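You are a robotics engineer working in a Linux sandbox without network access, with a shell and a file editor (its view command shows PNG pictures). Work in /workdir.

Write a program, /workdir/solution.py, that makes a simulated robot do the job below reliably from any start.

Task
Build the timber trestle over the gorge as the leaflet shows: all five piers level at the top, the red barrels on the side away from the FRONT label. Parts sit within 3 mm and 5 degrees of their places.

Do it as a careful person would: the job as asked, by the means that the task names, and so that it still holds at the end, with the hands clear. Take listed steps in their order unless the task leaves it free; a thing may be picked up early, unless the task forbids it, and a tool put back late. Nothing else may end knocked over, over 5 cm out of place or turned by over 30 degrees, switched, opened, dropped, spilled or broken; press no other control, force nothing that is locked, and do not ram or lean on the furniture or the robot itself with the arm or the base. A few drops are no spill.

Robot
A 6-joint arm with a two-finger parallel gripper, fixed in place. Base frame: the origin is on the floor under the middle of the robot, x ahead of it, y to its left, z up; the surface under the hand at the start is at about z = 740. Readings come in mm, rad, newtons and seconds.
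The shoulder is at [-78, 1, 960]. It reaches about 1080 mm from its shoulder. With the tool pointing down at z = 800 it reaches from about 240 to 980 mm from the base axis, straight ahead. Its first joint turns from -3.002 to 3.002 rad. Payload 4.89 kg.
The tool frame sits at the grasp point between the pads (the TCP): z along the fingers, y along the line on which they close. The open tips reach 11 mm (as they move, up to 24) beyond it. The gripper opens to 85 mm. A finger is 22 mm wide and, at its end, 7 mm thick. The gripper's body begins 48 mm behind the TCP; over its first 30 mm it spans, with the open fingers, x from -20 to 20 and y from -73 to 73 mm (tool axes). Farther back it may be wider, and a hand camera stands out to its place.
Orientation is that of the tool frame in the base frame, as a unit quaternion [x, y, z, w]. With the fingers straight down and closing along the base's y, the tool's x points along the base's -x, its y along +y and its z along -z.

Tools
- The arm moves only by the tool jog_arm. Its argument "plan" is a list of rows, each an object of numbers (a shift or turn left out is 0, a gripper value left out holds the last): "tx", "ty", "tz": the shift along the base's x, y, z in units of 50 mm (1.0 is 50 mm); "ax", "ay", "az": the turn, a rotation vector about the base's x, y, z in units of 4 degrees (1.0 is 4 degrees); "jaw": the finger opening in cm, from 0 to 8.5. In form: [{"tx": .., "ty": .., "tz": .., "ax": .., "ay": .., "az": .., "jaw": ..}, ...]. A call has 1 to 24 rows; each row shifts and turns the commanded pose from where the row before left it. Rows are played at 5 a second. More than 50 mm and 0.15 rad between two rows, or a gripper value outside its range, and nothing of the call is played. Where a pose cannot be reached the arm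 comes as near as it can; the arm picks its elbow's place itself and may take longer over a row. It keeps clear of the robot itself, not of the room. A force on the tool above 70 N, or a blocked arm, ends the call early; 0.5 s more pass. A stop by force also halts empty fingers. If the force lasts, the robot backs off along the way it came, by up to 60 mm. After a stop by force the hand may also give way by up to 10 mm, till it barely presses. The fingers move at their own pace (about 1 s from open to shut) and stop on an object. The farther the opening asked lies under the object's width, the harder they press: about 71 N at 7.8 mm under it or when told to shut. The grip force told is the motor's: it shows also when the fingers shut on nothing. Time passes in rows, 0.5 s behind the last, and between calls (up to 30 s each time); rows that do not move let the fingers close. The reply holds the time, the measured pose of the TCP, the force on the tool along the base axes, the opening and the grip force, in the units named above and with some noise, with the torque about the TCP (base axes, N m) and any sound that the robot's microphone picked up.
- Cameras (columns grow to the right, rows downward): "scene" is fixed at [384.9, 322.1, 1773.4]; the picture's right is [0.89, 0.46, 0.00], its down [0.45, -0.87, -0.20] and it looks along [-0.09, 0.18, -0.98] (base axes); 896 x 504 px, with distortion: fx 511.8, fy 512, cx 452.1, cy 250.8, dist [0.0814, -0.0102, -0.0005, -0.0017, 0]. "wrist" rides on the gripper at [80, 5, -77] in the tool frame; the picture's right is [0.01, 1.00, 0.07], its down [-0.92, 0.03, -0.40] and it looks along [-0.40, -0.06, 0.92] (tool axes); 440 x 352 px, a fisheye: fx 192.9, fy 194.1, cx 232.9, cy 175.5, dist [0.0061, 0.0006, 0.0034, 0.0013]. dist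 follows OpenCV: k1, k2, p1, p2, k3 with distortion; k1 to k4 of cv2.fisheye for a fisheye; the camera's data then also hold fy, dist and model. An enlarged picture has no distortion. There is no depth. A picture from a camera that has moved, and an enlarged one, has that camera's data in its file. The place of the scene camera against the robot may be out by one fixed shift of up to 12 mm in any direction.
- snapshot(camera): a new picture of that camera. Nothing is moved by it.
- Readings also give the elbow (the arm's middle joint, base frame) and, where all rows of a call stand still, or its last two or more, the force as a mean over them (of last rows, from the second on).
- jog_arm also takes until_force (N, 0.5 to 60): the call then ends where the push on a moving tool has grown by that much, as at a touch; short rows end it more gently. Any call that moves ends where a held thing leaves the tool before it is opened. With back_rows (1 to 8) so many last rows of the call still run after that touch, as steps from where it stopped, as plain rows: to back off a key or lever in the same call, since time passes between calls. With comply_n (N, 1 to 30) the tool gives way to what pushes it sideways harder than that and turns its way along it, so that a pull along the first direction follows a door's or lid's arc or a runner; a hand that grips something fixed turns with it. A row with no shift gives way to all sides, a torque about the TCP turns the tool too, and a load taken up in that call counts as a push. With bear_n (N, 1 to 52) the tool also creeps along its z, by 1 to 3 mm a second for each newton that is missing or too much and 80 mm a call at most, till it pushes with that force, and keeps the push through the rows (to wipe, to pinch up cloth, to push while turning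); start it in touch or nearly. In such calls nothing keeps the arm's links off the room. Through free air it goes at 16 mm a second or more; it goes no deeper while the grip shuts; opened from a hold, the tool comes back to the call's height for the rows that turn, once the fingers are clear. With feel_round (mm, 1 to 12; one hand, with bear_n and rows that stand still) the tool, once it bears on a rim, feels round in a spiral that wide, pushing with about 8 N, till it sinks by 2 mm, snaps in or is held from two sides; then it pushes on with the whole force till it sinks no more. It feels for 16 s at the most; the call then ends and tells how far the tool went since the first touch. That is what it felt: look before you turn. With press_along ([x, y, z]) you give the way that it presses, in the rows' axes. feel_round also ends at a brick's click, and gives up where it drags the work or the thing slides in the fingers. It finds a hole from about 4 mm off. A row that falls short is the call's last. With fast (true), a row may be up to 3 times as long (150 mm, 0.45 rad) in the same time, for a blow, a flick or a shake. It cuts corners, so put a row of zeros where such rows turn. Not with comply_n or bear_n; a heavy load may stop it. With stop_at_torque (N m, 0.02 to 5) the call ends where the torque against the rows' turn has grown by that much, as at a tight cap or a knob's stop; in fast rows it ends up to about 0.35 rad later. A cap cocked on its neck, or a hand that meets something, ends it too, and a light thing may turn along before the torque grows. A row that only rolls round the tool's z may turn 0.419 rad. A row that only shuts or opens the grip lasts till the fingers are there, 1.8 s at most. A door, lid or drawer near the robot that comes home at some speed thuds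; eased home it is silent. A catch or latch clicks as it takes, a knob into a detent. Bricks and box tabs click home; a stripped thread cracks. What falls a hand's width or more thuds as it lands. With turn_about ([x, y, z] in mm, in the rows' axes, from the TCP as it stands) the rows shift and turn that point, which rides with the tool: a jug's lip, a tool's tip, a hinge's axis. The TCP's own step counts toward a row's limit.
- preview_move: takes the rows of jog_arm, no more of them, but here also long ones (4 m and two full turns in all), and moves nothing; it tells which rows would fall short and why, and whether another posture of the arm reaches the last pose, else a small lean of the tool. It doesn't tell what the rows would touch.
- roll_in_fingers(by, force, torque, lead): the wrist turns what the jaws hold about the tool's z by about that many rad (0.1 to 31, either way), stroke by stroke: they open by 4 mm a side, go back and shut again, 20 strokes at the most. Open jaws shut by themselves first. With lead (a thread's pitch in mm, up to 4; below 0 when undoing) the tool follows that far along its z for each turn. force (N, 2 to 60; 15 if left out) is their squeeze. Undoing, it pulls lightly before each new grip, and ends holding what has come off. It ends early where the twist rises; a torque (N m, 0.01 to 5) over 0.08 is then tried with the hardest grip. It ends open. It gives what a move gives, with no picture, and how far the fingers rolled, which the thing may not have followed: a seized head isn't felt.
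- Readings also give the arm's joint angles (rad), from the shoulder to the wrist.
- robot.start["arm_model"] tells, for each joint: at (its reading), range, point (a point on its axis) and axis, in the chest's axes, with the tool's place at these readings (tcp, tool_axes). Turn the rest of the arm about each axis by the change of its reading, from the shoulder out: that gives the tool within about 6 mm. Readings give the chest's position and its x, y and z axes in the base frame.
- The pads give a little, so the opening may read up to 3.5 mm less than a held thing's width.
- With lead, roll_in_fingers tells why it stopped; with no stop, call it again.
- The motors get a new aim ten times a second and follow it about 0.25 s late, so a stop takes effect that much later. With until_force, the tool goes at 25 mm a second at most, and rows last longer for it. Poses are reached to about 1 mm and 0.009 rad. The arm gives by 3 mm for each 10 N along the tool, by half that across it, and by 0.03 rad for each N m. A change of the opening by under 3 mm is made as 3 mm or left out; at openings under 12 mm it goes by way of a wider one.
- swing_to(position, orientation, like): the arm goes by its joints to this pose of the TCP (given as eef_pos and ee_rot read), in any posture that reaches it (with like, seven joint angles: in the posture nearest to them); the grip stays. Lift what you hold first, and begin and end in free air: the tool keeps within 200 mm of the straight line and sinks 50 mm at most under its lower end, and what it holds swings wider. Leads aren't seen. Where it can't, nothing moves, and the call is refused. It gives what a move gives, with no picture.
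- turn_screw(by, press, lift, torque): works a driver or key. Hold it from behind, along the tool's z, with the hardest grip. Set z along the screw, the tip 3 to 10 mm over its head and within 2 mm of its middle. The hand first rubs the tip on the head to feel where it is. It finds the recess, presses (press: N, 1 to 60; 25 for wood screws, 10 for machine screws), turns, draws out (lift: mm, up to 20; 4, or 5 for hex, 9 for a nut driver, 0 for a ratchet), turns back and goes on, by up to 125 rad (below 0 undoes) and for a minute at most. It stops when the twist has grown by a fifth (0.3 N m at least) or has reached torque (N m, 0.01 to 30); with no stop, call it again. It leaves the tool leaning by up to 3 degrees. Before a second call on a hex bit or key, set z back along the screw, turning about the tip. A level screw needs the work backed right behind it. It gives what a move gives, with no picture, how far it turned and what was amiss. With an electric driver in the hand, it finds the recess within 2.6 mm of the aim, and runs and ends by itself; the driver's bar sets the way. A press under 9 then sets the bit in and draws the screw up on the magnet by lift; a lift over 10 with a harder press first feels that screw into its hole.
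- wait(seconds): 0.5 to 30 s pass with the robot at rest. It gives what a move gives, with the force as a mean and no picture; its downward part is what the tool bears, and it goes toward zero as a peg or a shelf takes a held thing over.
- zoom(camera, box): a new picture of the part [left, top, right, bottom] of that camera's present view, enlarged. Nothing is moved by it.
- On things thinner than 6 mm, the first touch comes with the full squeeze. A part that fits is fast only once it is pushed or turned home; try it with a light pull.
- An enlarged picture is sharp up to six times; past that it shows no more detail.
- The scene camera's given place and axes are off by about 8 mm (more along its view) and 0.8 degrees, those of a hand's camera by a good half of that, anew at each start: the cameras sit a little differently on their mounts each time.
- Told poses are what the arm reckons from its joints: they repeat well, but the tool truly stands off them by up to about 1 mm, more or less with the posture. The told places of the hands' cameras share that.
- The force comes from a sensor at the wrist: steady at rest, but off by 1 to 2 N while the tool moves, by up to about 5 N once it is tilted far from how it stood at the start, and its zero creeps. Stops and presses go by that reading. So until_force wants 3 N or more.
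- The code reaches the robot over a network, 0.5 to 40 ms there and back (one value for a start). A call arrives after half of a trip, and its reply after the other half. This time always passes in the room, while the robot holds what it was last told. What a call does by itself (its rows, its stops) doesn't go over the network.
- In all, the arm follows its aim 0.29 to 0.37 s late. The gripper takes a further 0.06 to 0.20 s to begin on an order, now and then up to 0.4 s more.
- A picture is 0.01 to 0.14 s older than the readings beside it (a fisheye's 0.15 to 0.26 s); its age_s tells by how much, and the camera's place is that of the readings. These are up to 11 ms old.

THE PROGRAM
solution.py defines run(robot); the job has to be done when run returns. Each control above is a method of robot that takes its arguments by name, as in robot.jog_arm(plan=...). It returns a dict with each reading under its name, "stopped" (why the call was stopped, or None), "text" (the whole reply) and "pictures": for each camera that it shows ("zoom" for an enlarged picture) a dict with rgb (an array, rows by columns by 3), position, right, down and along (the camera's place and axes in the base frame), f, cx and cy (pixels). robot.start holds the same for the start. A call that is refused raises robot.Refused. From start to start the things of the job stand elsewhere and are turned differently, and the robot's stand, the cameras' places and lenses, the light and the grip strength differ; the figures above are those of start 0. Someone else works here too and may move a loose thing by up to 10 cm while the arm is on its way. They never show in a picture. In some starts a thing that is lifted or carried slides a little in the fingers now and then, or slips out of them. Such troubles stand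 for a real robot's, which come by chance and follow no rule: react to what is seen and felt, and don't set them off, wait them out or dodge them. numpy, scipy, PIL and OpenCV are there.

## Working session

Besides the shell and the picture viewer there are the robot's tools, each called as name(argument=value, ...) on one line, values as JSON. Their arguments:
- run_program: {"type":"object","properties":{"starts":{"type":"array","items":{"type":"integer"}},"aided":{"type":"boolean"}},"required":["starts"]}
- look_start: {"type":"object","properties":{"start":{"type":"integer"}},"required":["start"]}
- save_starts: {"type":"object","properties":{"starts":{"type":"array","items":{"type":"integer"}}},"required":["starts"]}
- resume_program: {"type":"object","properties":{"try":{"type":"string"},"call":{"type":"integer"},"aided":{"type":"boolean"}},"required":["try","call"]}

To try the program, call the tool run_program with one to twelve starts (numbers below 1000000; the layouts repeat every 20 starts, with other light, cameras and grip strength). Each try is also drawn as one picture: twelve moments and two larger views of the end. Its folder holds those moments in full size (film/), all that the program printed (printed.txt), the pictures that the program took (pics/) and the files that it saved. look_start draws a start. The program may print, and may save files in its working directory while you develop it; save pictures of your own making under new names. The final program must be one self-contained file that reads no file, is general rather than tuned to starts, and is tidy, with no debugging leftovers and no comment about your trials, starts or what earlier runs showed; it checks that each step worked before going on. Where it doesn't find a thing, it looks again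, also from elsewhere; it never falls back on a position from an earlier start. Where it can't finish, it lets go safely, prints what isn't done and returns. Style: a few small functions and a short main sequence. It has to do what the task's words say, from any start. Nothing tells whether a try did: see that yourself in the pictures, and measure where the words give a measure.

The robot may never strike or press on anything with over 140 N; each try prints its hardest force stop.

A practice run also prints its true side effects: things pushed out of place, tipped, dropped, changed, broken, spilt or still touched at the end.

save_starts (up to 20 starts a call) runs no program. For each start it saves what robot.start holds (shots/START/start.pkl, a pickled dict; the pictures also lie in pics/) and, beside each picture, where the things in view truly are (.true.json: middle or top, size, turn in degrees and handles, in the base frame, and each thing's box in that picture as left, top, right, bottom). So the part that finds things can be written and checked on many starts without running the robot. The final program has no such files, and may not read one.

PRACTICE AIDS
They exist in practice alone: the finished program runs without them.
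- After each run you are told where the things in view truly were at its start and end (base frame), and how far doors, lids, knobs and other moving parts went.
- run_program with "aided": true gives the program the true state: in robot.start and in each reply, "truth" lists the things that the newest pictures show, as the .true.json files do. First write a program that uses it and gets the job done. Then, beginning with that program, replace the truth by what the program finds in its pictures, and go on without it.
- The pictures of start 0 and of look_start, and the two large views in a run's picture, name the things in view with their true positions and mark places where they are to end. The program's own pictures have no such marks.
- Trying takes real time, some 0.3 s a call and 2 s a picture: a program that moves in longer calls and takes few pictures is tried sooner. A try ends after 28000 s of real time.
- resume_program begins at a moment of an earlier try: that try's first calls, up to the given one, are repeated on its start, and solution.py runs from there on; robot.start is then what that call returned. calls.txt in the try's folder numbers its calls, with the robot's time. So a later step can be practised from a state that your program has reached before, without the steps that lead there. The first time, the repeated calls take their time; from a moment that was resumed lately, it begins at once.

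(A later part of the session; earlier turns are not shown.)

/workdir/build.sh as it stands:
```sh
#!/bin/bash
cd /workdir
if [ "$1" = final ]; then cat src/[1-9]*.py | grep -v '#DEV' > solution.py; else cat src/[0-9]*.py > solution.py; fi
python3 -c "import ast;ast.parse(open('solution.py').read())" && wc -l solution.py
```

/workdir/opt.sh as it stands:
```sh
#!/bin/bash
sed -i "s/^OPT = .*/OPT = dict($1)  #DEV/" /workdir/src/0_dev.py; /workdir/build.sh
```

```bash
cd /workdir && cat src/7_work.py src/8_main.py
```

```text
# ---------------------------------------------------------------- handling

IN_PLACE = (2.2, 3.5)    # mm, degrees
LANE_Y = -135


def crossing(room, opening, start, goal, load):
    """Poses above start and goal, as low as may be, with a free way between them."""
    for height in np.arange(0, 420, 10) + min(start[2, 3], goal[2, 3]):
        ends = [within_reach(shift(z=max(height - pose[2, 3], 0)) @ pose) for pose in (start, goal)]
        if all(room.hand_gap(pose, opening, 12, load) > 12 for pose in path(*ends, step=20.)):
            break
    return ends


def travel(arm, room, goal, load=NO_LOAD):
    """Goes up, across and down to the goal. A load goes along the front of the gorge, not over what is built."""
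    kit, poses, stages = room.site.kit, [arm.aim], [goal]
    (x0, y0, z0), (x1, y1, z1) = apply(inv(kit), [arm.aim[:3, 3], goal[:3, 3]])
    if len(load) and abs(x1 - x0) > 45:
        stages = [shift(*kit[:3, :3] @ (0, min(LANE_Y - y, 0), min(z0 - z, 0))) @ pose
                  for pose, y, z in ((arm.aim, y0, z0), (goal, y1, z1))] + stages
    for stage in stages:
        poses += crossing(room, arm.opening, poses[-1], stage, load)
    if len(load): dev_drop(arm, room.site, poses)  #DEV
    arm.go(*poses, goal, step=25. if len(load) else 35.)


def go_beside(arm, room, tool, aside, up, load=NO_LOAD):
    """Goes to a free place above a tool pose and along its closing line, counted towards the front."""
    side = np.sign((apply(room.site.kit, (0, -300, 0)) - tool[:3, 3]) @ tool[:3, 1] + .01)
    pose = within_reach(shift(z=up) @ tool @ shift(y=aside * side))
    travel(arm, room, within_reach(shift(z=max(15 - room.hand_gap(pose, arm.opening, 12, load), 0)) @ pose), load)


def track_place(arm, site, place):
    """Measures what a place lies on: the gorge around it or, for a barrel, the pier's platform."""
    if place in site.carriers:
        below, offset = site.carriers[place]
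        base, reach, spread = site.built[below], 22, (1, 1, .3, .2, .7, .3)
    else:
        base, reach, spread = site.gorge, place.kind.solid.radius + 60, (2, 2, .5, .01, .01, .5)
    near = norm((base.points - place.middle) * (1, 1, base is not site.gorge), axis=1) < reach
    views = arm.look(base.points[near], span=1., margin=.03)
    seen = site.measure(base, views, spread, base.pose)
    note('gorge', views, site, base.pose, seen, 'n%d score %.2f off %s %.2f' % (len(views), seen.score, (apply(seen.pose @ inv(base.pose), place.middle) - place.middle).round(1), yaw_of(seen.pose @ inv(base.pose))))  #DEV
    if seen.score < seen.kind.least:
        raise Trouble(f'the {base.kind.name} is not where it was')
    if base is site.gorge:
        site.follow_gorge(seen.pose)
    else:
        place.pose = seen.pose @ offset


def inspect(arm, site, part, tool):
    """Measures a part from two places above a tool pose; a long one from two above each end."""
    room, views, tool = Room(site), [], upright(tool)
    along = apply(inv(tool), part.points)[:, 0]
    near, far = tool @ shift(max(along.max() - 100, 0)), tool @ shift(along.min() - 30)
    for end, aside, up in ((far, -45, 60), (far, 50, 70), (near, 55, 75), (near, -40, 55))[2 * (np.ptp(along) < 250):]:
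        go_beside(arm, room, end, aside, up)
        views += arm.look(part.points[abs(apply(inv(end), part.points)[:, 0] - 60) < 150])
    seen = site.among_mimics(part, site.measure(part, views, (3, 3, 2, 2, 2, 3)), views, (1.5, 1, .6, .4, .3, .3))
    seen = site.at_rest(part, seen, views)
    note('inspect', views, site, part.pose, seen, 'n%d score %.2f moved %s' % (len(views), seen.score, seen.miss(part).round(1)))  #DEV
    if seen.score < part.kind.least + .06 or seen.colour_share(views, site.bodies(part)) < .35:
        site.loose.remove(part)
        raise Trouble('it is not where it was')
    part.pose, part.kind.tint = seen.pose, np.median(seen.tints(views, site.bodies(part)), 0)


def vantage_points(arm, room, part):
    """For each of four sides of a part, the free tool pose from which the camera sees most of it."""
    spots, screens = part.flesh[:80], room.site.bodies(part)
    length = max(part.pose[:3, :3].T * np.ptp(part.kind.solid.corners, axis=0)[:, None] * (1, 1, 0), key=norm)
    hands = [turn(z=yaw_of(room.site.kit) + yaw) @ turn(y=lean) @ DOWN for yaw in (90, 45, 135, 0, 180) for lean in (0, 25, -25)]
    for side in np.arctan2(length[1], length[0]) + np.radians((45, 120, 225, 300)):
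        eyes = [part.middle + along * length + (90 * np.cos(side), 90 * np.sin(side), z)
                for z in (125, 160, 195) for along in (0, -.3, .3)]
        tools = [shift(*eye - (hand @ arm.mount)[:3, 3]) @ hand for eye, hand in product(eyes, hands)]
        tools = [tool for tool in tools if min(posture(tool)[2:]) > 8 and room.hand_gap(tool, arm.opening, 12) > 15]
        shares = [arm.would_see(tool, spots, screens).mean() for tool in tools]
        if max(shares, default=0) > .15:
            yield tools[np.argmax(np.array(shares) > .9 * max(shares))]


def tell_sides(arm, site, part):
    """Looks at a part from all around to tell which way up it lies."""
    room, views = Room(site), []
    arm.jaws(0)
    for tool in vantage_points(arm, room, part):
        travel(arm, room, tool)
        views += arm.look(part.points[arm.would_see(tool, part.points, site.bodies(part))], span=.7)
    before = part.pose  #DEV
    part.pose = site.right_way_up(part, views).pose
    note('sides', views, site, before, part, '-> %.0f' % tilt_of(part.pose))  #DEV


def size_up(arm, site, part, place):
    """Looks at a part closely, and gives the plan for it."""
    room = Room(site, part)
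    if part.kind.flips and not site.surely_upright(part):
        tell_sides(arm, site, part)
    for _ in range(3):
        move = plan(room, part, place)
        if not move.grasp:
            inspect(arm, site, part, station(site.kit, *apply(inv(site.kit), part.middle), 90, 0))
            if (move := plan(room, part, place)).grasp is None:
                raise Trouble('the hand cannot get at it')
        part.pose, tool = move.start.pose, move.start.pose @ move.grasp.pose
        print('  plan: width %.1f cost %.1f at %s lean %.0f -> %.0f, to place %s' % (move.grasp.width, move.grasp.cost, apply(move.grasp.pose, (0, 0, tip_reach(move.grasp.width))).round(), tilt_of(tool @ DOWN), tilt_of(move.seat.pose @ move.grasp.pose @ DOWN), move.seat.miss(place).round()))  #DEV
        arm.jaws(move.grasp.width + jaw_room(room, tool, move.grasp))
        with site.trying(tool):
            inspect(arm, site, part, tool)
        if (part.miss(move.start) < (2.5, 4)).all():
            return move
    raise Trouble('it could not be measured')


def pick_up(arm, site, part, grasp):
    tool = part.pose @ grasp.pose
    with site.trying(tool):
        travel(arm, Room(site), tool @ shift(z=-34))
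        arm.home_in(tool @ shift(z=-28))
        if arm.move(tool, step=5., until_force=12) and norm((arm.tool - tool)[:3, 3]) > 2.5:
            raise Trouble('the fingers met something')
        arm.jaws(grasp.width - 6.5)
        print('  width %.1f of %.1f, force %.0f' % (arm.opening, grasp.width, arm.reading['finger_force']))  #DEV
        if not arm.holds(grasp.width):
            raise Trouble('the fingers did not shut on it')
    off = inv(tool) @ arm.tool
    grasp.pose = grasp.pose @ shift(off[0, 3], 0, off[2, 3]) @ turn(y=turn_of(off)[1])


def slid_part(site, part, grasp, views):
    """The best match of a held part among the ways it can slide between the pads; short and downward ones are likelier."""
    tips = part.pose @ grasp.pose @ shift(z=tip_reach(grasp.width) - 7)

    def likelihood(match):
        sideways = norm((match.pose @ inv(part.pose) @ tips - tips)[:2, 3])
        return match.score - .02 * np.log1p(match.miss(part).sum() / 2) - .012 * max(sideways - 2, 0)

    def best(bases, slides, spread, blurs):
        return max((site.match(part, views, spread, blurs, tips, tips @ shift(x, 0, z) @ turn(y=angle) @ inv(tips) @ base.pose)
                    for base, (x, z, angle) in product(bases, slides)), key=likelihood)

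    drops = np.arange(-4, max(.85 * grasp.bite(part.kind), 9), 4)
    rough = best([part], grid((-6, 0, 6), drops, (-16, -8, 0, 8, 16)), (3, .2, 2, .2, 4, .2), (2, 1.2, .7, .4))
    return best([part, rough], grid((-1.5, 0, 1.5), (-1.5, 0, 1.5), (-1, 0, 1)), (1.5, .4, 1.5, .5, 1, .4), (.8, .5, .3, .3))


def measure_grasp(arm, site, part, grasp):
    """Sees how the part sits in the fingers."""
    part.pose = arm.tool @ inv(grasp.pose)
    views = arm.look(apply(arm.tool, grasp.load(part.kind)), span=.55, margin=.06)
    t = time.process_time()  #DEV
    seen = slid_part(site, part, grasp, views)
    note('held', views, site, arm.tool @ inv(grasp.pose), seen, 'n%d %.0fs score %.2f slid %s %s' % (len(views), time.process_time() - t, seen.score, (inv(arm.tool) @ seen.pose - inv(grasp.pose))[:3, 3].round(1), turn_of(inv(arm.tool) @ seen.pose @ grasp.pose).round(1)))  #DEV
    if seen.score < .35:
        raise Trouble('it has slid off the pads')
    part.pose, grasp.pose = seen.pose, inv(seen.pose) @ arm.tool


def let_go(arm, room, grasp):
    """Takes the pressure off, opens, and rises."""
    arm.go(arm.tool)
    arm.jaws(grasp.width + max(jaw_room(room, arm.tool, grasp), 5))
    arm.go(arm.aim @ shift(z=-30), step=10.)


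def withdraw(arm, site):
    """Lowers what is still held until it rests on something, opens a little and backs out."""
    if arm.loaded:
        arm.move(shift(z=site.kit[2, 3] + 12 - arm.aim[2, 3]) @ arm.aim, step=5., until_force=6)
    arm.jaws(arm.opening + (16 if arm.loaded else 8))
    arm.move(within_reach(arm.aim @ shift(z=-30)), step=10.)


def set_down(arm, site, part, grasp, seat):
    """Carries the held part to a seat, lowers it until it sits there, and lets go."""
    room, depth, in_bridge = Room(site, part), part.kind.depth, seat in site.places
    for aside, *nudge in ((27, 0, 0), (38, 0, 0), (32, 1.6, 0), (27, -1.6, 0), (38, 0, 1.2), (32, 0, -1.2)):
        arm.go(shift(z=30) @ arm.aim, step=10.)
        go_beside(arm, room, seat.pose @ grasp.pose, aside, depth + 16, grasp.load(part.kind))
        if grasp.square:
            measure_grasp(arm, site, part, grasp)
        if in_bridge:
            track_place(arm, site, seat)
        closing = (seat.pose @ grasp.pose)[:3, 1]
        tool = shift(*np.dot(nudge, [np.cross(closing, Z), closing])) @ seat.pose @ grasp.pose
        travel(arm, room, shift(z=depth + 16) @ tool, grasp.load(part.kind))
        arm.home_in(shift(z=depth + 5) @ tool)
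        print('  hover: off', (arm.tool - tool)[:2, 3].round(1), end='')  #DEV
        stop = arm.move(shift(z=-3) @ tool, step=2., until_force=9)
        print('  down: off', (arm.tool - tool)[:3, 3].round(1), turn_of(arm.tool @ inv(tool)).round(1), arm.reading['force'], str(stop)[15:30])  #DEV
        if not arm.holds(grasp.width):
            raise Trouble('it slipped out of the fingers')
        if arm.tool[2, 3] < tool[2, 3] + 3.6 or not in_bridge:
            part.pose = seat.pose
            return let_go(arm, room, grasp)
    raise Trouble('it does not go into its seat')


def put_aside(arm, site, part, grasp, origin):
    """Puts the held part down on a free spot, or else where it came from."""
    room = Room(site, part)
    stops = (stop for stop in room.stops(part.kind) if tilt_of(stop.pose @ grasp.pose @ DOWN) < 66
             and jaw_room(room, stop.pose @ grasp.pose, grasp))
    set_down(arm, site, part, grasp, next(stops, origin))


def bring(arm, site, part, grasp, seat):
    """Moves a part to a seat. One that is down in it already, but askew, is only pushed straight."""
    origin = replace(part)
    pick_up(arm, site, part, grasp)
    if (part.miss(seat) < (8, 8)).all() and abs(part.middle - seat.middle)[2] < 1.5:
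        arm.move(seat.pose @ grasp.pose, step=1., until_force=9)
        part.pose = arm.tool @ inv(grasp.pose)
        return let_go(arm, Room(site, part), grasp)
    try:
        set_down(arm, site, part, grasp, seat)
    except Trouble:
        print('  !! at %s' % (apply(inv(site.kit), arm.tool[:3, 3]).round()), arm.opening, arm.reading['finger_force'], arm.reading.get('sound'))  #DEV
        if arm.loaded:
            put_aside(arm, site, part, grasp, origin)
        raise
    finally:
        site.left_at = apply(arm.tool @ inv(grasp.pose), part.kind.solid.middle)


def advance(arm, site, part, place):
    """Brings a part to a place or a step nearer, and sees where it is then."""
    move = size_up(arm, site, part, place)
    if (part.miss(move.seat) > IN_PLACE).any():
        bring(arm, site, part, move.grasp, move.seat)
        part.pose = move.rest.pose @ inv(move.seat.pose) @ part.pose
        inspect(arm, site, part, move.seat.pose @ move.grasp.pose)
    if move.seat is place and place not in site.carriers:
        track_place(arm, site, place)
    print('  miss', part.miss(place).round(1))  #DEV
    if (part.miss(place) < IN_PLACE).all():
        site.loose.remove(part)
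        site.built[place] = part


def part_for(site, place):
    """The loose part for a place: one that lies free, if possible on the gorge already, and is easy to take."""
    def rank(part):
        room, away = Room(site, part), (abs(apply(inv(site.gorge.pose), part.middle)[:2]) > (200, 65)).any()
        return room.covers(part), away, easiest(room, part, place, square=True).effort, part.miss(place)[0]

    parts = [part for part in site.loose if part.kind is place.kind]
    if not parts:
        raise Trouble('it was not found')
    return min(parts, key=rank)


def fill(arm, site, place):
    """Advances a part for this place, after putting aside what is in the way."""
    part = part_for(site, place)
    if other := part.miss(place)[0] > 8 and hindrance(site, part):
        print('  hindered by', other.kind.name)  #DEV
        site.loosen(other)
        advance(arm, site, other, replace(next(own for own in site.places if own.kind is other.kind)))
    advance(arm, site, part, place)


# ---------------------------------------------------------------- taking stock

def tumbles(kind):
    """Poses on z = 0 that tip a part in all clearly different ways."""
    corners, kept = kind.solid.corners - kind.solid.middle, []
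    for rest in (*kind.rests, *(turn(*tip) for tip in sorted(grid(*[range(-180, 180, 6)] * 2), key=norm))):
        heights = np.array([apply(rest @ twin, corners)[:, 2] for twin in kind.twins])
        if not kept or abs(heights[:, None] - kept).max(2).min() > min(18, kind.solid.radius / 2):
            kept.append(heights[0])
            yield kind.lying(rest)


def tumbled_parts(site, kind, stations, spot):
    """Parts of this kind that might lie in any way on top of other things near a spot in the kit's frame."""
    def best(parts, slack, count):
        gaps = ((part, room.gaps(part.points, 1)) for part in by_score(parts))
        return islice((part for part, gap in gaps
                       if gap.min() < slack and np.median(gap) > -slack and part.colour_share(views) > .35), count)

    room, views, reach = Room(site), sum(stations, []), 140 + kind.solid.radius
    edges = EdgeMap(stations, site.kit, spot[:2] - reach, np.minimum(spot[:2] + reach, (np.inf, 130)), 2.5,
                    lambda view: view.unexplained(site.bodies()) * kind.near_colour(view))
    rests = [shift(z=level) @ rest for rest, level in product(tumbles(kind), range(0, 115, 16))]
    found = [Part(kind, pose, score) for rest in rests if apply(rest, kind.solid.corners)[:, 2].max() < 170
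             for score, pose in edges.search(kind.solid, rest, (0, 360), 3)]
    rough = [site.match(part, views, (5, 5, 8, 12, 12, 6), (4, 3, 2, 1.2)) for part in best(found, 14, 30)]
    LOG.append((found, rough))  #DEV
    return list(best([site.match(part, views) for part in best(rough, 8, 8)], 4, 3))


def look_closer(arm, site, spot):
    """Pictures from four stations around a spot in the kit's frame."""
    stations, area = [], spot * (1, 1, 0) + grid(range(-160, 161, 20), range(-160, 161, 20), (0, 60))
    for x, y, lean in ((-80, -10, 0), (-70, 130, -15), (80, 120, -15), (70, 0, 0)):
        arm.go(station(site.kit, spot[0] + x, min(spot[1] + y, 90), 260, 90, lean))
        stations.append(arm.look(apply(site.kit, area), span=.7, margin=.05))
    return stations


def refind_gorge(arm, site, views):
    seen = site.measure(site.gorge, views, (4, 4, .3, .01, .01, 1))
    print('  gorge in survey %.2f' % seen.score, seen.miss(site.gorge).round(1))  #DEV
    if seen.score < .3:
        pose, _, score = measure_gorge(arm, site.gorge.pose)
        seen = Part(seen.kind, pose, score)
    if seen.score < .3:
        raise Trouble('the gorge was not found')
    site.follow_gorge(seen.pose)


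def take_stock(arm, site):
    """Looks over the whole table for the gorge and all parts."""
    arm.move(within_reach(shift(z=max(site.kit[2, 3] + 250 - arm.aim[2, 3], 0)) @ arm.aim))
    stations = survey(arm, site.kit, site.surveys)
    site.surveys += 1
    note('survey', sum(stations, []), site, None, None, '', sizes=[len(s) for s in stations])  #DEV
    refind_gorge(arm, site, sum(stations, []))
    site.check_built(sum(stations, []))
    likely, close, found = site.recall(sum(stations, [])), [], []
    if site.missing() and site.left_at is not None:
        spot = apply(inv(site.kit), site.left_at)
        close = look_closer(arm, site, spot)
        note('close', sum(close, []), site, None, None, str(spot.round()), sizes=[len(s) for s in close], spot=spot)  #DEV
    for kind in sorted(site.missing(), key=lambda kind: -len(kind.solid.edges)):
        tumbled = tumbled_parts(site, kind, close, spot) if close else []
        found += site.lying_parts(kind, stations) + tumbled
        site.accept([part for part in likely + found if part.kind is kind], sum(stations + close, []))
    site.accept(found, sum(stations + close, []), margin=-.07, colour=.75)
    site.laid_out = site.laid_out or list(map(replace, site.loose))
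    if OPT.get('sides'): site.laid_out = []  #DEV
    print('missing', [k.name for k in site.missing()], [(p.kind.name, apply(inv(site.kit), p.middle).round().tolist(), round(tilt_of(p.pose)), round(float(p.score), 2)) for p in site.loose if p not in likely])  #DEV


# ---------------------------------------------------------------- the job

TRIES_PER_PLACE = 12


def attempt(step, arm, site, *more):
    """Whether a step worked out. If not, the hand gets clear."""
    try:
        step(arm, site, *more)
        return True
    except Trouble as trouble:
        print(f'Trouble: {trouble}')
        TROUBLES.append('%s: %s @%d' % (more[0].kind.name if more else 'stock', str(trouble)[:45], arm.calls))  #DEV
        withdraw(arm, site)
        return False


def build(arm, site):
    """Fills the places in the leaflet's order. Takes stock first, after any trouble and at the end."""
    tries, all_known = Counter(), False
    while all_known or any(attempt(take_stock, arm, site) for _ in range(3)):
        empty = site.empty()
        if not empty:
            return
        tries[empty[0]] += 1
        if tries[empty[0]] > OPT.get('tries', 99): raise Trouble('gave up')  #DEV
        if tries[empty[0]] > TRIES_PER_PLACE:
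            raise Trouble(f'the {empty[0].kind.name} could not be placed')
        print(f'Next: the {empty[0].kind.name}')
        print('  call', arm.calls, 't %.0f' % (time.time() - T0)); STEP[:] = [site.places.index(empty[0])]  #DEV
        all_known = attempt(fill, arm, site, empty[0]) and bool(site.empty())
    raise Trouble('the table could not be looked over')


def run(robot):
    arm, site = Arm(robot), None
    dev_start(robot)  #DEV
    try:
        site = Site(*find_kit(arm))
        build(arm, site)
        print('The trestle is built.')
    except Trouble as trouble:
        undone = [place.kind.name for place in site.empty()] if site else ['all parts']
        print(f'Stopped, as {trouble}. Not placed: {", ".join(undone) or "nothing"}.')
    arm.move(within_reach(shift(z=150) @ arm.aim))
    print('\n' * 1200, 'BUILT', len(site.built), TROUBLES, 't %.0f' % (time.time() - T0))  #DEV
```

```bash
cd /workdir && cat lg.sh; for r in 038_start58 038_start72 038_start69 038_start62; do echo == $r; grep -n -E "sides|settle|Trouble" runs/$r/printed.txt | cut -c1-170 | head -24; done; ./opt.sh ""; df -h . | tail -1
```

```text
#!/bin/bash
# lg.sh run 'from-regex' nlines
awk "/$2/{f=1} f" runs/$1/printed.txt | grep -v '\] gorge' | head -${3:-20} | tr -s ' ' | cut -c1-${4:-130}
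== 038_start58
12:Trouble: stopped in row 5: the held thing left the tool; the commanded pose is now the measured one
15:  settle 2.2 -> 2.2 []
16:  settle 2.7 -> 2.5 []
22:  settle 2.5 -> 2.5 []
23:  settle 2.9 -> 2.6 []
25:  settle 2.3 -> 2.4 []
26:  settle 2.3 -> 2.3 []
43:Trouble: it is not where it was
56:  settle 2.5 -> 2.5 []
57:  settle 2.1 -> 2.0 []
59:  settle 2.1 -> 2.0 []
73:Trouble: stopped in row 12: the held thing left the tool; the commanded pose is now the measured one
124:  settle 2.2 -> 2.3 []
125:  settle 2.2 -> 2.3 []
126:   t0 0.85 +10.5/20   t82 0.60 -3.1/18   t180 0.81 +3.5/20   t79 0.61 -2.2/16  [45] sides -> 0
128:  settle 2.3 -> 2.3 []
129:  settle 2.1 -> 2.2 []
130:  settle 2.0 -> 1.9 []
145:   t1 0.79 +3.2/9   t80 0.63 -2.5/5   t179 0.74 +2.8/10   t104 0.57 -1.7/5  [51] sides -> 1
157:   t0 0.57 +14.4/24   t79 0.46 -5.4/18   t180 0.50 +1.2/24   t88 0.51 -3.7/24  [54] sides -> 0
172:  settle 2.1 -> 2.1 []
175:  settle 2.1 -> 2.1 []
199:   t0 0.85 +3.7/4   t180 0.68 -3.6/4  [70] sides -> 0
210:   t0 0.78 +3.4/4   t180 0.63 -3.5/4  [75] sides -> 0
== 038_start72
85:   t0 0.64 +11.3/18   t81 0.53 -6.9/15   t180 0.61 +5.6/18   t103 0.49 -10.8/15  [37] sides -> 0
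99:   t0 0.54 +6.7/10   t84 0.57 -2.5/9   t180 0.45 +2.0/10   t90 0.47 -6.8/9  [43] sides -> 0
129:  settle 2.1 -> 2.0 []
140:   t0 0.84 +3.3/4   t180 0.67 -3.3/4  [59] sides -> 0
151:   t0 0.79 +3.3/4   t180 0.64 -3.4/4  [64] sides -> 0
== 038_start69
3:  settle 2.2 -> 2.0 []
4:  settle 2.3 -> 2.3 []
6:  settle 2.5 -> 2.5 []
7:  settle 2.3 -> 2.1 []
8:  settle 2.3 -> 2.1 []
9:  settle 2.9 -> 2.7 []
10:  settle 2.8 -> 2.6 []
17:  settle 2.6 -> 2.6 []
18:  settle 2.6 -> 2.7 []
19:  settle 2.7 -> 2.6 []
21:  settle 2.3 -> 2.5 []
22:  settle 2.5 -> 2.5 []
98:   t0 0.72 +10.7/18   t90 0.60 -6.8/18   t180 0.65 +2.7/18   t83 0.58 -2.8/18  [37] sides -> 0
104:Trouble: stopped in row 5: the held thing left the tool; the commanded pose is now the measured one
110:  settle 2.7 -> 2.8 []
111:  settle 2.8 -> 2.9 []
112:  settle 2.6 -> 2.5 []
113:  settle 2.4 -> 2.4 []
114:   t0 0.75 +10.0/18   t90 0.62 -5.7/18   t180 0.68 +2.7/18   t98 0.34 -1.6/20  [40] sides -> 0
116:  settle 2.4 -> 2.4 []
117:  settle 2.2 -> 2.3 []
118:  settle 2.7 -> 2.6 []
119:  settle 3.0 -> 2.8 []
122:  settle 3.0 -> 3.1 []
== 038_start62
85:  settle 2.2 -> 2.3 []
86:  settle 2.2 -> 2.2 []
87:  settle 2.0 -> 2.1 []
88:   t0 0.83 +11.4/20   t80 0.60 -6.5/16   t180 0.78 +6.0/20   t90 0.58 -5.6/20  [37] sides -> 0
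90:  settle 2.0 -> 2.0 []
91:  settle 2.0 -> 2.1 []
92:  settle 2.2 -> 2.1 []
93:  settle 2.3 -> 2.3 []
96:  settle 2.2 -> 2.2 []
97:  settle 2.3 -> 2.3 []
108:   t0 0.78 +12.8/22   t90 0.59 -4.6/22   t180 0.74 +4.4/22   t82 0.61 -4.2/20  [43] sides -> 0
110:  settle 2.2 -> 2.3 []
111:  settle 2.0 -> 1.9 []
112:  settle 2.3 -> 2.1 []
151:   t0 0.73 +3.7/4   t180 0.58 -3.7/4  [59] sides -> 0
162:   t0 0.59 +3.7/4   t180 0.47 -3.6/4  [64] sides -> 0
1723 solution.py
/dev/vda        252G   19G   64G  23% /
```

run_program(starts=[60,63,64,65,66,67,68,70,71,73])

```text
start 60: the program ran to its end; ended at 710 s after 570 calls; force stops 0; side effects: none; picture: runs/039_start60/film.png
truly, at the start (base frame, mm): shortest timber pier middle [480.0, 726.0, 770.0], turned -169.0 degrees; medium timber pier middle [-89.0, 619.0, 784.0], turned 11.0 degrees; tallest timber pier middle [-32.0, 624.0, 793.0], turned -169.0 degrees; tall timber pier middle [423.0, 721.0, 789.0], turned 11.0 degrees; short timber pier middle [-144.0, 601.0, 775.0], turned -169.0 degrees; stone abutment middle [69.0, 414.0, 768.0], turned -11.0 degrees; long stringer middle [219.0, 587.0, 754.0], turned -173.0 degrees; track deck middle [-55.0, 502.0, 755.0], turned 180.0 degrees; red water barrel middle [-67.0, 453.0, 758.0], turned -132.0 degrees; stone abutment middle [574.0, 558.0, 772.0], turned 150.0 degrees; long stringer middle [224.0, 532.0, 754.0], turned -169.0 degrees; track deck middle [254.0, 483.0, 755.0], turned 10.0 degrees; red water barrel middle [499.0, 586.0, 758.0], turned -139.0 degrees; plaster gorge middle [196.0, 669.0, 783.0], turned 11.0 degrees; trestle kit board middle [207.0, 614.0, 748.0], turned 11.0 degrees
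truly, at the end (base frame, mm): shortest timber pier middle [92.0, 649.0, 825.0], turned -169.0 degrees; medium timber pier middle [142.0, 665.0, 816.0], turned 12.0 degrees; tallest timber pier middle [196.0, 670.0, 802.0], turned -169.0 degrees; tall timber pier middle [247.0, 686.0, 810.0], turned 12.0 degrees; short timber pier middle [300.0, 691.0, 819.0], turned -169.0 degrees; stone abutment middle [352.0, 701.0, 834.0], turned 11.0 degrees; long stringer middle [199.0, 655.0, 847.0], turned -169.0 degrees; track deck middle [277.0, 686.0, 855.0], turned 11.0 degrees; red water barrel middle [135.0, 703.0, 854.0], turned -131.0 degrees; stone abutment middle [39.0, 638.0, 834.0], turned -169.0 degrees; long stringer middle [193.0, 685.0, 847.0], turned -169.0 degrees; track deck middle [115.0, 653.0, 855.0], turned 12.0 degrees; red water barrel middle [239.0, 724.0, 854.0], turned -137.0 degrees
] gorge n2 score 0.71 off [ 0.3 -0.2 -0.1] 0.05
  miss [0.4 0.5]
Next: the barrel
  call 473 t 917
  plan: width 13.6 cost 0.0 at [ 0. -0.  3.] lean 0 -> 0, to place [0. 0.]
  [58] inspect n2 score 0.88 moved [0.7 0. ]
  width 13.5 of 13.6, force 28
  [59] held n1 1s score 0.55 slid [-0.2 -0.2 -0.2] [-0.  -0.7 -0. ]
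  [60] gorge n1 score 0.63 off [ 0.8  0.7 -0. ] -0.03
  hover: off [-0.2 -0.2]  down: off [0.1 0.3 4.7] [ 0.1 -0.1 -0.1] [0.4, -0.2, 1.5] 8: the force on
  [61] held n1 1s score 0.55 slid [-0.1 -0.6 -0.3] [ 0.  -0.6 -0. ]
  [62] gorge n1 score 0.59 off [ 1.3  0.8 -0. ] -0.06
  hover: off [0.2 0.3]  down: off [ 0.2  0.7 -1.2] [ 0.1  0.1 -0. ] [0.3, -1.2, 4.2] 
  [63] inspect n2 score 0.77 moved [0.4 0.6]
  miss [0.4 0.6]
Next: the barrel
  call 507 t 963
  plan: width 13.6 cost 0.0 at [ 0. -0.  3.] lean 0 -> 0, to place [0. 0.]
  [64] inspect n2 score 0.86 moved [1.6 0. ]
  width 13.5 of 13.6, force 28
  [65] held n1 1s score 0.54 slid [-0.5 -0.5  0.7] [-0.1 -0.  -0. ]
  [66] gorge n1 score 0.64 off [0.5 0.4 0. ] -0.06
  hover: off [-0.5  0.1]  down: off [-0.3  0.2 -0.8] [ 0.  -0.  -0.2] [0.1, -1.5, 5.4] 
  [67] inspect n2 score 0.84 moved [0.4 0.2]
  miss [0.4 0.2]
  [68] survey 
  gorge in survey 0.52 [0.7 0.1]
missing [] []
The trestle is built.
















































































































































































































































































































































































































































































































































































































































































































































































































































































































































































































































































































































































































































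 BUILT 13 [] t 1015

start 63: the program ran to its end; ended at 702 s after 561 calls; force stops 0; side effects: none; picture: runs/039_start63/film.png
truly, at the start (base frame, mm): shortest timber pier middle [537.0, 728.0, 765.0], turned -178.0 degrees; medium timber pier middle [-63.0, 714.0, 780.0], turned 2.0 degrees; tallest timber pier middle [-4.0, 709.0, 789.0], turned -178.0 degrees; tall timber pier middle [478.0, 732.0, 786.0], turned 2.0 degrees; short timber pier middle [-122.0, 705.0, 771.0], turned -178.0 degrees; stone abutment middle [200.0, 535.0, 767.0], turned 71.0 degrees; long stringer middle [236.0, 604.0, 749.0], turned -175.0 degrees; track deck middle [-163.0, 536.0, 748.0], turned 76.0 degrees; red water barrel middle [-78.0, 546.0, 753.0], turned 125.0 degrees; stone abutment middle [416.0, 530.0, 767.0], turned 66.0 degrees; long stringer middle [242.0, 572.0, 749.0], turned -178.0 degrees; track deck middle [616.0, 679.0, 750.0], turned 57.0 degrees; red water barrel middle [500.0, 643.0, 753.0], turned -70.0 degrees; trestle kit board middle [239.0, 659.0, 743.0], turned 2.0 degrees; plaster gorge middle [237.0, 718.0, 779.0], turned 2.0 degrees
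truly, at the end (base frame, mm): shortest timber pier middle [126.0, 714.0, 822.0], turned -178.0 degrees; medium timber pier middle [182.0, 723.0, 813.0], turned 2.0 degrees; tallest timber pier middle [237.0, 718.0, 799.0], turned -178.0 degrees; tall timber pier middle [292.0, 726.0, 807.0], turned 2.0 degrees; short timber pier middle [347.0, 721.0, 816.0], turned -178.0 degrees; stone abutment middle [71.0, 712.0, 832.0], turned -178.0 degrees; long stringer middle [238.0, 702.0, 846.0], turned -178.0 degrees; track deck middle [323.0, 721.0, 853.0], turned 2.0 degrees; red water barrel middle [180.0, 762.0, 852.0], turned 125.0 degrees; stone abutment middle [402.0, 723.0, 832.0], turned 2.0 degrees; long stringer middle [237.0, 734.0, 846.0], turned 2.0 degrees; track deck middle [151.0, 715.0, 853.0], turned 2.0 degrees; red water barrel middle [290.0, 766.0, 852.0], turned -68.0 degrees
  [55] gorge n2 score 0.69 off [-0.2 -0.2  0.2] 0.09
  hover: off [ 0.4 -0.1]  down: off [ 0.4 -0.2 -0.4] [ 0.1 -0.  -0.2] [0.3, -1.0, 5.6] 
  mimics 0.63 0.49 0.46 0.37 0.49
  [56] inspect n4 score 0.67 moved [0.8 0.3]
  [57] gorge n2 score 0.73 off [ 0.1  0.1 -0.4] 0.00
  miss [0.6 0.4]
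Next: the barrel
  call 471 t 897
  plan: width 14.1 cost 0.0 at [ 0. -0.  4.] lean 0 -> 0, to place [0. 0.]
  [58] inspect n2 score 0.87 moved [0.5 0. ]
  width 14.1 of 14.1, force 66
  [59] held n1 1s score 0.57 slid [0.1 0.3 0.2] [ 0.  -0.2  0. ]
  [60] gorge n1 score 0.65 off [0.4 0.2 0. ] 0.01
  hover: off [-0.3 -0.1]  down: off [-0.4  0.2  0.3] [ 0.1 -0.2 -0.2] [-0.2, -0.8, 6.1] 
  [61] inspect n2 score 0.83 moved [1.1 0.3]
  miss [1.1 0.3]
Next: the barrel
  call 503 t 937
  plan: width 14.1 cost 0.0 at [ 0. -0.  4.] lean 0 -> 0, to place [0. 0.]
  [62] inspect n2 score 0.78 moved [2.1 0.1]
  width 14.1 of 14.1, force 56
  [63] held n1 1s score 0.55 slid [ 0.4  0.1 -0.7] [-0.   0.1  0. ]
  [64] gorge n1 score 0.51 off [ 0.3 -0.3  0.1] -0.01
  hover: off [0.1 0.2]  down: off [-0.   0.3  0.2] [-0.1  0.  -0.1] [-0.1, -1.0, 5.2] 
  [65] inspect n2 score 0.82 moved [0.6 0.2]
  miss [0.6 0.2]
  [66] survey 
  gorge in survey 0.62 [0.5 0.1]
missing [] []
The trestle is built.
















































































































































































































































































































































































































































































































































































































































































































































































































































































































































































































































































































































































































































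 BUILT 13 [] t 989

start 64: the program ran to its end; ended at 672 s after 539 calls; force stops 0; side effects: none; picture: runs/039_start64/film.png
truly, at the start (base frame, mm): shortest timber pier middle [666.0, 599.0, 775.0], turned 173.0 degrees; medium timber pier middle [93.0, 677.0, 789.0], turned -7.0 degrees; tallest timber pier middle [149.0, 663.0, 798.0], turned 173.0 degrees; tall timber pier middle [610.0, 611.0, 795.0], turned -7.0 degrees; short timber pier middle [36.0, 677.0, 781.0], turned 173.0 degrees; stone abutment middle [44.0, 477.0, 777.0], turned -94.0 degrees; long stringer middle [458.0, 538.0, 760.0], turned 0.0 degrees; track deck middle [97.0, 559.0, 761.0], turned -27.0 degrees; red water barrel middle [46.0, 501.0, 763.0], turned -104.0 degrees; stone abutment middle [764.0, 498.0, 774.0], turned -135.0 degrees; long stringer middle [573.0, 394.0, 758.0], turned 2.0 degrees; track deck middle [769.0, 580.0, 759.0], turned 0.0 degrees; red water barrel middle [651.0, 461.0, 763.0], turned -134.0 degrees; trestle kit board middle [372.0, 578.0, 754.0], turned -7.0 degrees; plaster gorge middle [379.0, 634.0, 789.0], turned -7.0 degrees
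truly, at the end (base frame, mm): shortest timber pier middle [274.0, 648.0, 830.0], turned 173.0 degrees; medium timber pier middle [327.0, 648.0, 822.0], turned -7.0 degrees; tallest timber pier middle [379.0, 635.0, 808.0], turned 173.0 degrees; tall timber pier middle [433.0, 634.0, 816.0], turned -7.0 degrees; short timber pier middle [485.0, 621.0, 825.0], turned 173.0 degrees; stone abutment middle [221.0, 654.0, 840.0], turned 173.0 degrees; long stringer middle [382.0, 650.0, 853.0], turned -7.0 degrees; track deck middle [297.0, 645.0, 860.0], turned 173.0 degrees; red water barrel middle [332.0, 686.0, 859.0], turned -105.0 degrees; stone abutment middle [538.0, 615.0, 840.0], turned -7.0 degrees; long stringer middle [378.0, 620.0, 853.0], turned -7.0 degrees; track deck middle [462.0, 625.0, 860.0], turned -7.0 degrees; red water barrel middle [437.0, 672.0, 859.0], turned -155.0 degrees

  [54] gorge n2 score 0.73 off [ 0.1 -0.   0.1] 0.03
  hover: off [0.2 0.1]  down: off [ 0.5  0.4 -0.1] [-0.2  0.1  0.2] [-0.6, 0.2, 4.5] 
  mimics 0.60 0.45 0.40 0.41 0.49
  [55] inspect n2 score 0.66 moved [0.7 0.2]
  [56] gorge n2 score 0.72 off [ 0.2  0.5 -0.1] 0.04
  miss [0.4 0.2]
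Next: the barrel
  call 451 t 867
  plan: width 13.5 cost 0.0 at [ 0. -0.  3.] lean 0 -> 0, to place [0. 0.]
  [57] inspect n2 score 0.82 moved [0.4 0. ]
  width 13.7 of 13.5, force 23
  [58] held n1 1s score 0.59 slid [0.2 0.2 0.1] [ 0.  0. -0.]
  [59] gorge n1 score 0.55 off [-0.5 -0.2 -0. ] 0.05
  hover: off [-0.2 -0.3]  down: off [-0.2  0.2  0. ] [ 0.3 -0.1 -0.2] [-0.1, -0.6, 6.6] 
  [60] inspect n2 score 0.83 moved [0.5 0.2]
  miss [0.5 0.2]
Next: the barrel
  call 477 t 898
  plan: width 13.5 cost 0.0 at [ 0. -0.  3.] lean 0 -> 0, to place [0. 0.]
  [61] inspect n2 score 0.81 moved [0.5 0. ]
  width 13.7 of 13.5, force 24
  [62] held n1 1s score 0.55 slid [ 0.  -0.  -0.6] [-0.1 -0.1  0. ]
  [63] gorge n1 score 0.60 off [-0.1  0.1  0. ] 0.01
  hover: off [-0.2 -0. ]  down: off [ 0.2  0.2 -0.5] [-0.1  0.1 -0.3] [-0.4, -0.5, 6.6] 
  [64] inspect n2 score 0.74 moved [1.4 0.5]
  miss [1.4 0.5]
  [65] survey 
  gorge in survey 0.62 [0.3 0. ]
missing [] []
The trestle is built.
















































































































































































































































































































































































































































































































































































































































































































































































































































































































































































































































































































































































































































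 BUILT 13 [] t 949

start 65: the program ran to its end; ended at 942 s after 787 calls; force stops 0; side effects: none; picture: runs/039_start65/film.png
truly, at the start (base frame, mm): shortest timber pier middle [668.0, 482.0, 777.0], turned 172.0 degrees; medium timber pier middle [87.0, 573.0, 791.0], turned -8.0 degrees; tallest timber pier middle [143.0, 558.0, 800.0], turned 172.0 degrees; tall timber pier middle [612.0, 496.0, 797.0], turned -8.0 degrees; short timber pier middle [29.0, 575.0, 783.0], turned 172.0 degrees; stone abutment middle [-16.0, 412.0, 779.0], turned -43.0 degrees; long stringer middle [596.0, 268.0, 752.0], turned -7.0 degrees; track deck middle [82.0, 471.0, 762.0], turned 172.0 degrees; red water barrel middle [36.0, 423.0, 765.0], turned -32.0 degrees; stone abutment middle [768.0, 373.0, 770.0], turned 178.0 degrees; long stringer middle [352.0, 379.0, 761.0], turned -7.0 degrees; track deck middle [627.0, 377.0, 762.0], turned 171.0 degrees; red water barrel middle [671.0, 321.0, 765.0], turned 117.0 degrees
truly, at the end (base frame, mm): shortest timber pier middle [270.0, 540.0, 833.0], turned 172.0 degrees; medium timber pier middle [325.0, 539.0, 824.0], turned -8.0 degrees; tallest timber pier middle [377.0, 524.0, 810.0], turned 172.0 degrees; tall timber pier middle [432.0, 522.0, 818.0], turned -8.0 degrees; short timber pier middle [484.0, 509.0, 827.0], turned 172.0 degrees; stone abutment middle [538.0, 501.0, 842.0], turned -8.0 degrees; long stringer middle [375.0, 509.0, 856.0], turned -8.0 degrees; track deck middle [294.0, 536.0, 863.0], turned 172.0 degrees; red water barrel middle [330.0, 578.0, 862.0], turned -31.0 degrees; stone abutment middle [217.0, 548.0, 842.0], turned 171.0 degrees; long stringer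 middle [380.0, 540.0, 856.0], turned -8.0 degrees; track deck middle [461.0, 512.0, 863.0], turned 172.0 degrees; red water barrel middle [437.0, 562.0, 862.0], turned 68.0 degrees
 634 t 1070
   t0 0.77 +3.6/4   t180 0.62 -3.6/4  [69] sides -> 0
  plan: width 13.8 cost 0.0 at [ 0. -0.  4.] lean 0 -> 0, to place [0. 0.]
  [70] inspect n2 score 0.83 moved [0.5 0. ]
  width 13.6 of 13.8, force 48
  [71] held n1 0s score 0.11 slid [ 0.3 -0.   5.9] [ 0.   0.5 -0. ]
  !! at [ 26.  44. 167.] 8.4 12.4 None
  [72] held n1 0s score 0.11 slid [-2.5  0.  12.6] [  0.  -15.1   0. ]
Trouble: it has slid off the pads
  [73] survey 
  gorge in survey 0.59 [0.1 0. ]
  [74] close [ 185. -191.   34.]
missing [] [('barrel', [181.0, -192.0, 9.0], 0, 0.84)]
Next: the barrel
  call 718 t 1144
   t0 0.71 +3.5/4   t180 0.57 -3.7/4  [75] sides -> 0
  plan: width 13.8 cost 0.0 at [ 0. -0.  4.] lean 0 -> 0, to place [0. 0.]
  [76] inspect n2 score 0.83 moved [0.9 0. ]
  width 13.6 of 13.8, force 48
  [77] held n1 1s score 0.51 slid [-0.5  0.3  1. ] [0. 0. 0.]
  [78] gorge n1 score 0.65 off [ 0.1 -0.2  0. ] -0.02
  hover: off [-0.5 -0.2]  down: off [ 0.1  0.1 -0.5] [-0.1 -0.   0.1] [-0.9, 0.3, 4.4] 
  [79] inspect n2 score 0.75 moved [0.5 0.1]
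  miss [0.5 0.1]
  [80] survey 
  gorge in survey 0.60 [0.3 0. ]
missing [] []
The trestle is built.
















































































































































































































































































































































































































































































































































































































































































































































































































































































































































































































































































































































































































































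 BUILT 13 ['deck: the fingers did not shut on it @387', 'barrel: it has slid off the pads @580', 'barrel: it has slid off the pads @664'] t 1204

start 66: the program ran to its end; ended at 702 s after 566 calls; force stops 0; side effects: none; picture: runs/039_start66/film.png
truly, at the start (base frame, mm): shortest timber pier middle [392.0, 883.0, 772.0], turned -165.0 degrees; medium timber pier middle [-185.0, 736.0, 787.0], turned 15.0 degrees; tallest timber pier middle [-127.0, 744.0, 796.0], turned -165.0 degrees; tall timber pier middle [334.0, 873.0, 792.0], turned 15.0 degrees; short timber pier middle [-240.0, 714.0, 778.0], turned -165.0 degrees; stone abutment middle [-282.0, 674.0, 765.0], turned 8.0 degrees; long stringer middle [164.0, 624.0, 756.0], turned -162.0 degrees; track deck middle [-161.0, 632.0, 757.0], turned -159.0 degrees; red water barrel middle [-148.0, 584.0, 760.0], turned 106.0 degrees; stone abutment middle [417.0, 780.0, 774.0], turned 118.0 degrees; long stringer middle [185.0, 692.0, 756.0], turned -172.0 degrees; track deck middle [541.0, 755.0, 753.0], turned -62.0 degrees; red water barrel middle [467.0, 724.0, 760.0], turned 18.0 degrees
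truly, at the end (base frame, mm): shortest timber pier middle [-1.0, 778.0, 829.0], turned -165.0 degrees; medium timber pier middle [50.0, 799.0, 820.0], turned 15.0 degrees; tallest timber pier middle [104.0, 806.0, 805.0], turned -165.0 degrees; tall timber pier middle [156.0, 826.0, 814.0], turned 15.0 degrees; short timber pier middle [210.0, 834.0, 823.0], turned -165.0 degrees; stone abutment middle [263.0, 848.0, 839.0], turned 15.0 degrees; long stringer middle [101.0, 821.0, 852.0], turned -165.0 degrees; track deck middle [22.0, 784.0, 860.0], turned -165.0 degrees; red water barrel middle [39.0, 837.0, 858.0], turned 107.0 degrees; stone abutment middle [-54.0, 764.0, 839.0], turned -165.0 degrees; long stringer middle [108.0, 791.0, 852.0], turned 15.0 degrees; track deck middle [186.0, 828.0, 860.0], turned -165.0 degrees; red water barrel middle [146.0, 865.0, 858.0], turned 17.0 degrees
0.1  0.4]
  [54] gorge n2 score 0.72 off [ 0.2 -0.3 -0.1] 0.12
  hover: off [-0.2  0.4]  down: off [-0.1  0.5  0.1] [-0.5 -0.  -0.1] [0.4, -1.1, 5.3] 
  mimics 0.65 0.49 0.46 0.42 0.61
  [55] inspect n2 score 0.67 moved [0.5 0.1]
  [56] gorge n2 score 0.78 off [ 0.   0.3 -0.1] 0.05
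  miss [0.3 0.1]
Next: the barrel
  call 476 t 871
  plan: width 13.9 cost 0.0 at [ 0. -0.  4.] lean 0 -> 0, to place [0. 0.]
  [57] inspect n2 score 0.86 moved [0.5 0. ]
  width 13.9 of 13.9, force 18
  [58] held n1 1s score 0.58 slid [-0.3  0.1  0.2] [ 0.  0. -0.]
  [59] gorge n1 score 0.61 off [-0.3  0.4 -0.1] 0.01
  hover: off [0.1 0.5]  down: off [-0.3  0.5  0.2] [ 0.2 -0.2  0.1] [0.2, -1.2, 5.9] 
  [60] inspect n2 score 0.85 moved [1.1 0.3]
  miss [1.1 0.3]
Next: the barrel
  call 505 t 909
  plan: width 13.9 cost 0.0 at [ 0. -0.  4.] lean 0 -> 0, to place [0. 0.]
  [61] inspect n2 score 0.78 moved [0.6 0. ]
  width 13.9 of 13.9, force 18
  [62] held n1 1s score 0.58 slid [-0.   0.1  0.3] [-0. -0. -0.]
  [63] gorge n1 score 0.64 off [0.  0.3 0.1] -0.01
  hover: off [0.2 0.1]  down: off [0.1 0.3 0.1] [ 0.3 -0.1 -0. ] [0.0, -1.3, 5.2] 
  [64] inspect n2 score 0.74 moved [0.6 0.5]
  miss [0.6 0.5]
  [65] survey 
  gorge in survey 0.64 [0.6 0.1]
missing [] []
The trestle is built.
















































































































































































































































































































































































































































































































































































































































































































































































































































































































































































































































































































































































































































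 BUILT 13 [] t 959

start 67: the program ran to its end; ended at 776 s after 632 calls; force stops 0; side effects: none; picture: runs/039_start67/film.png
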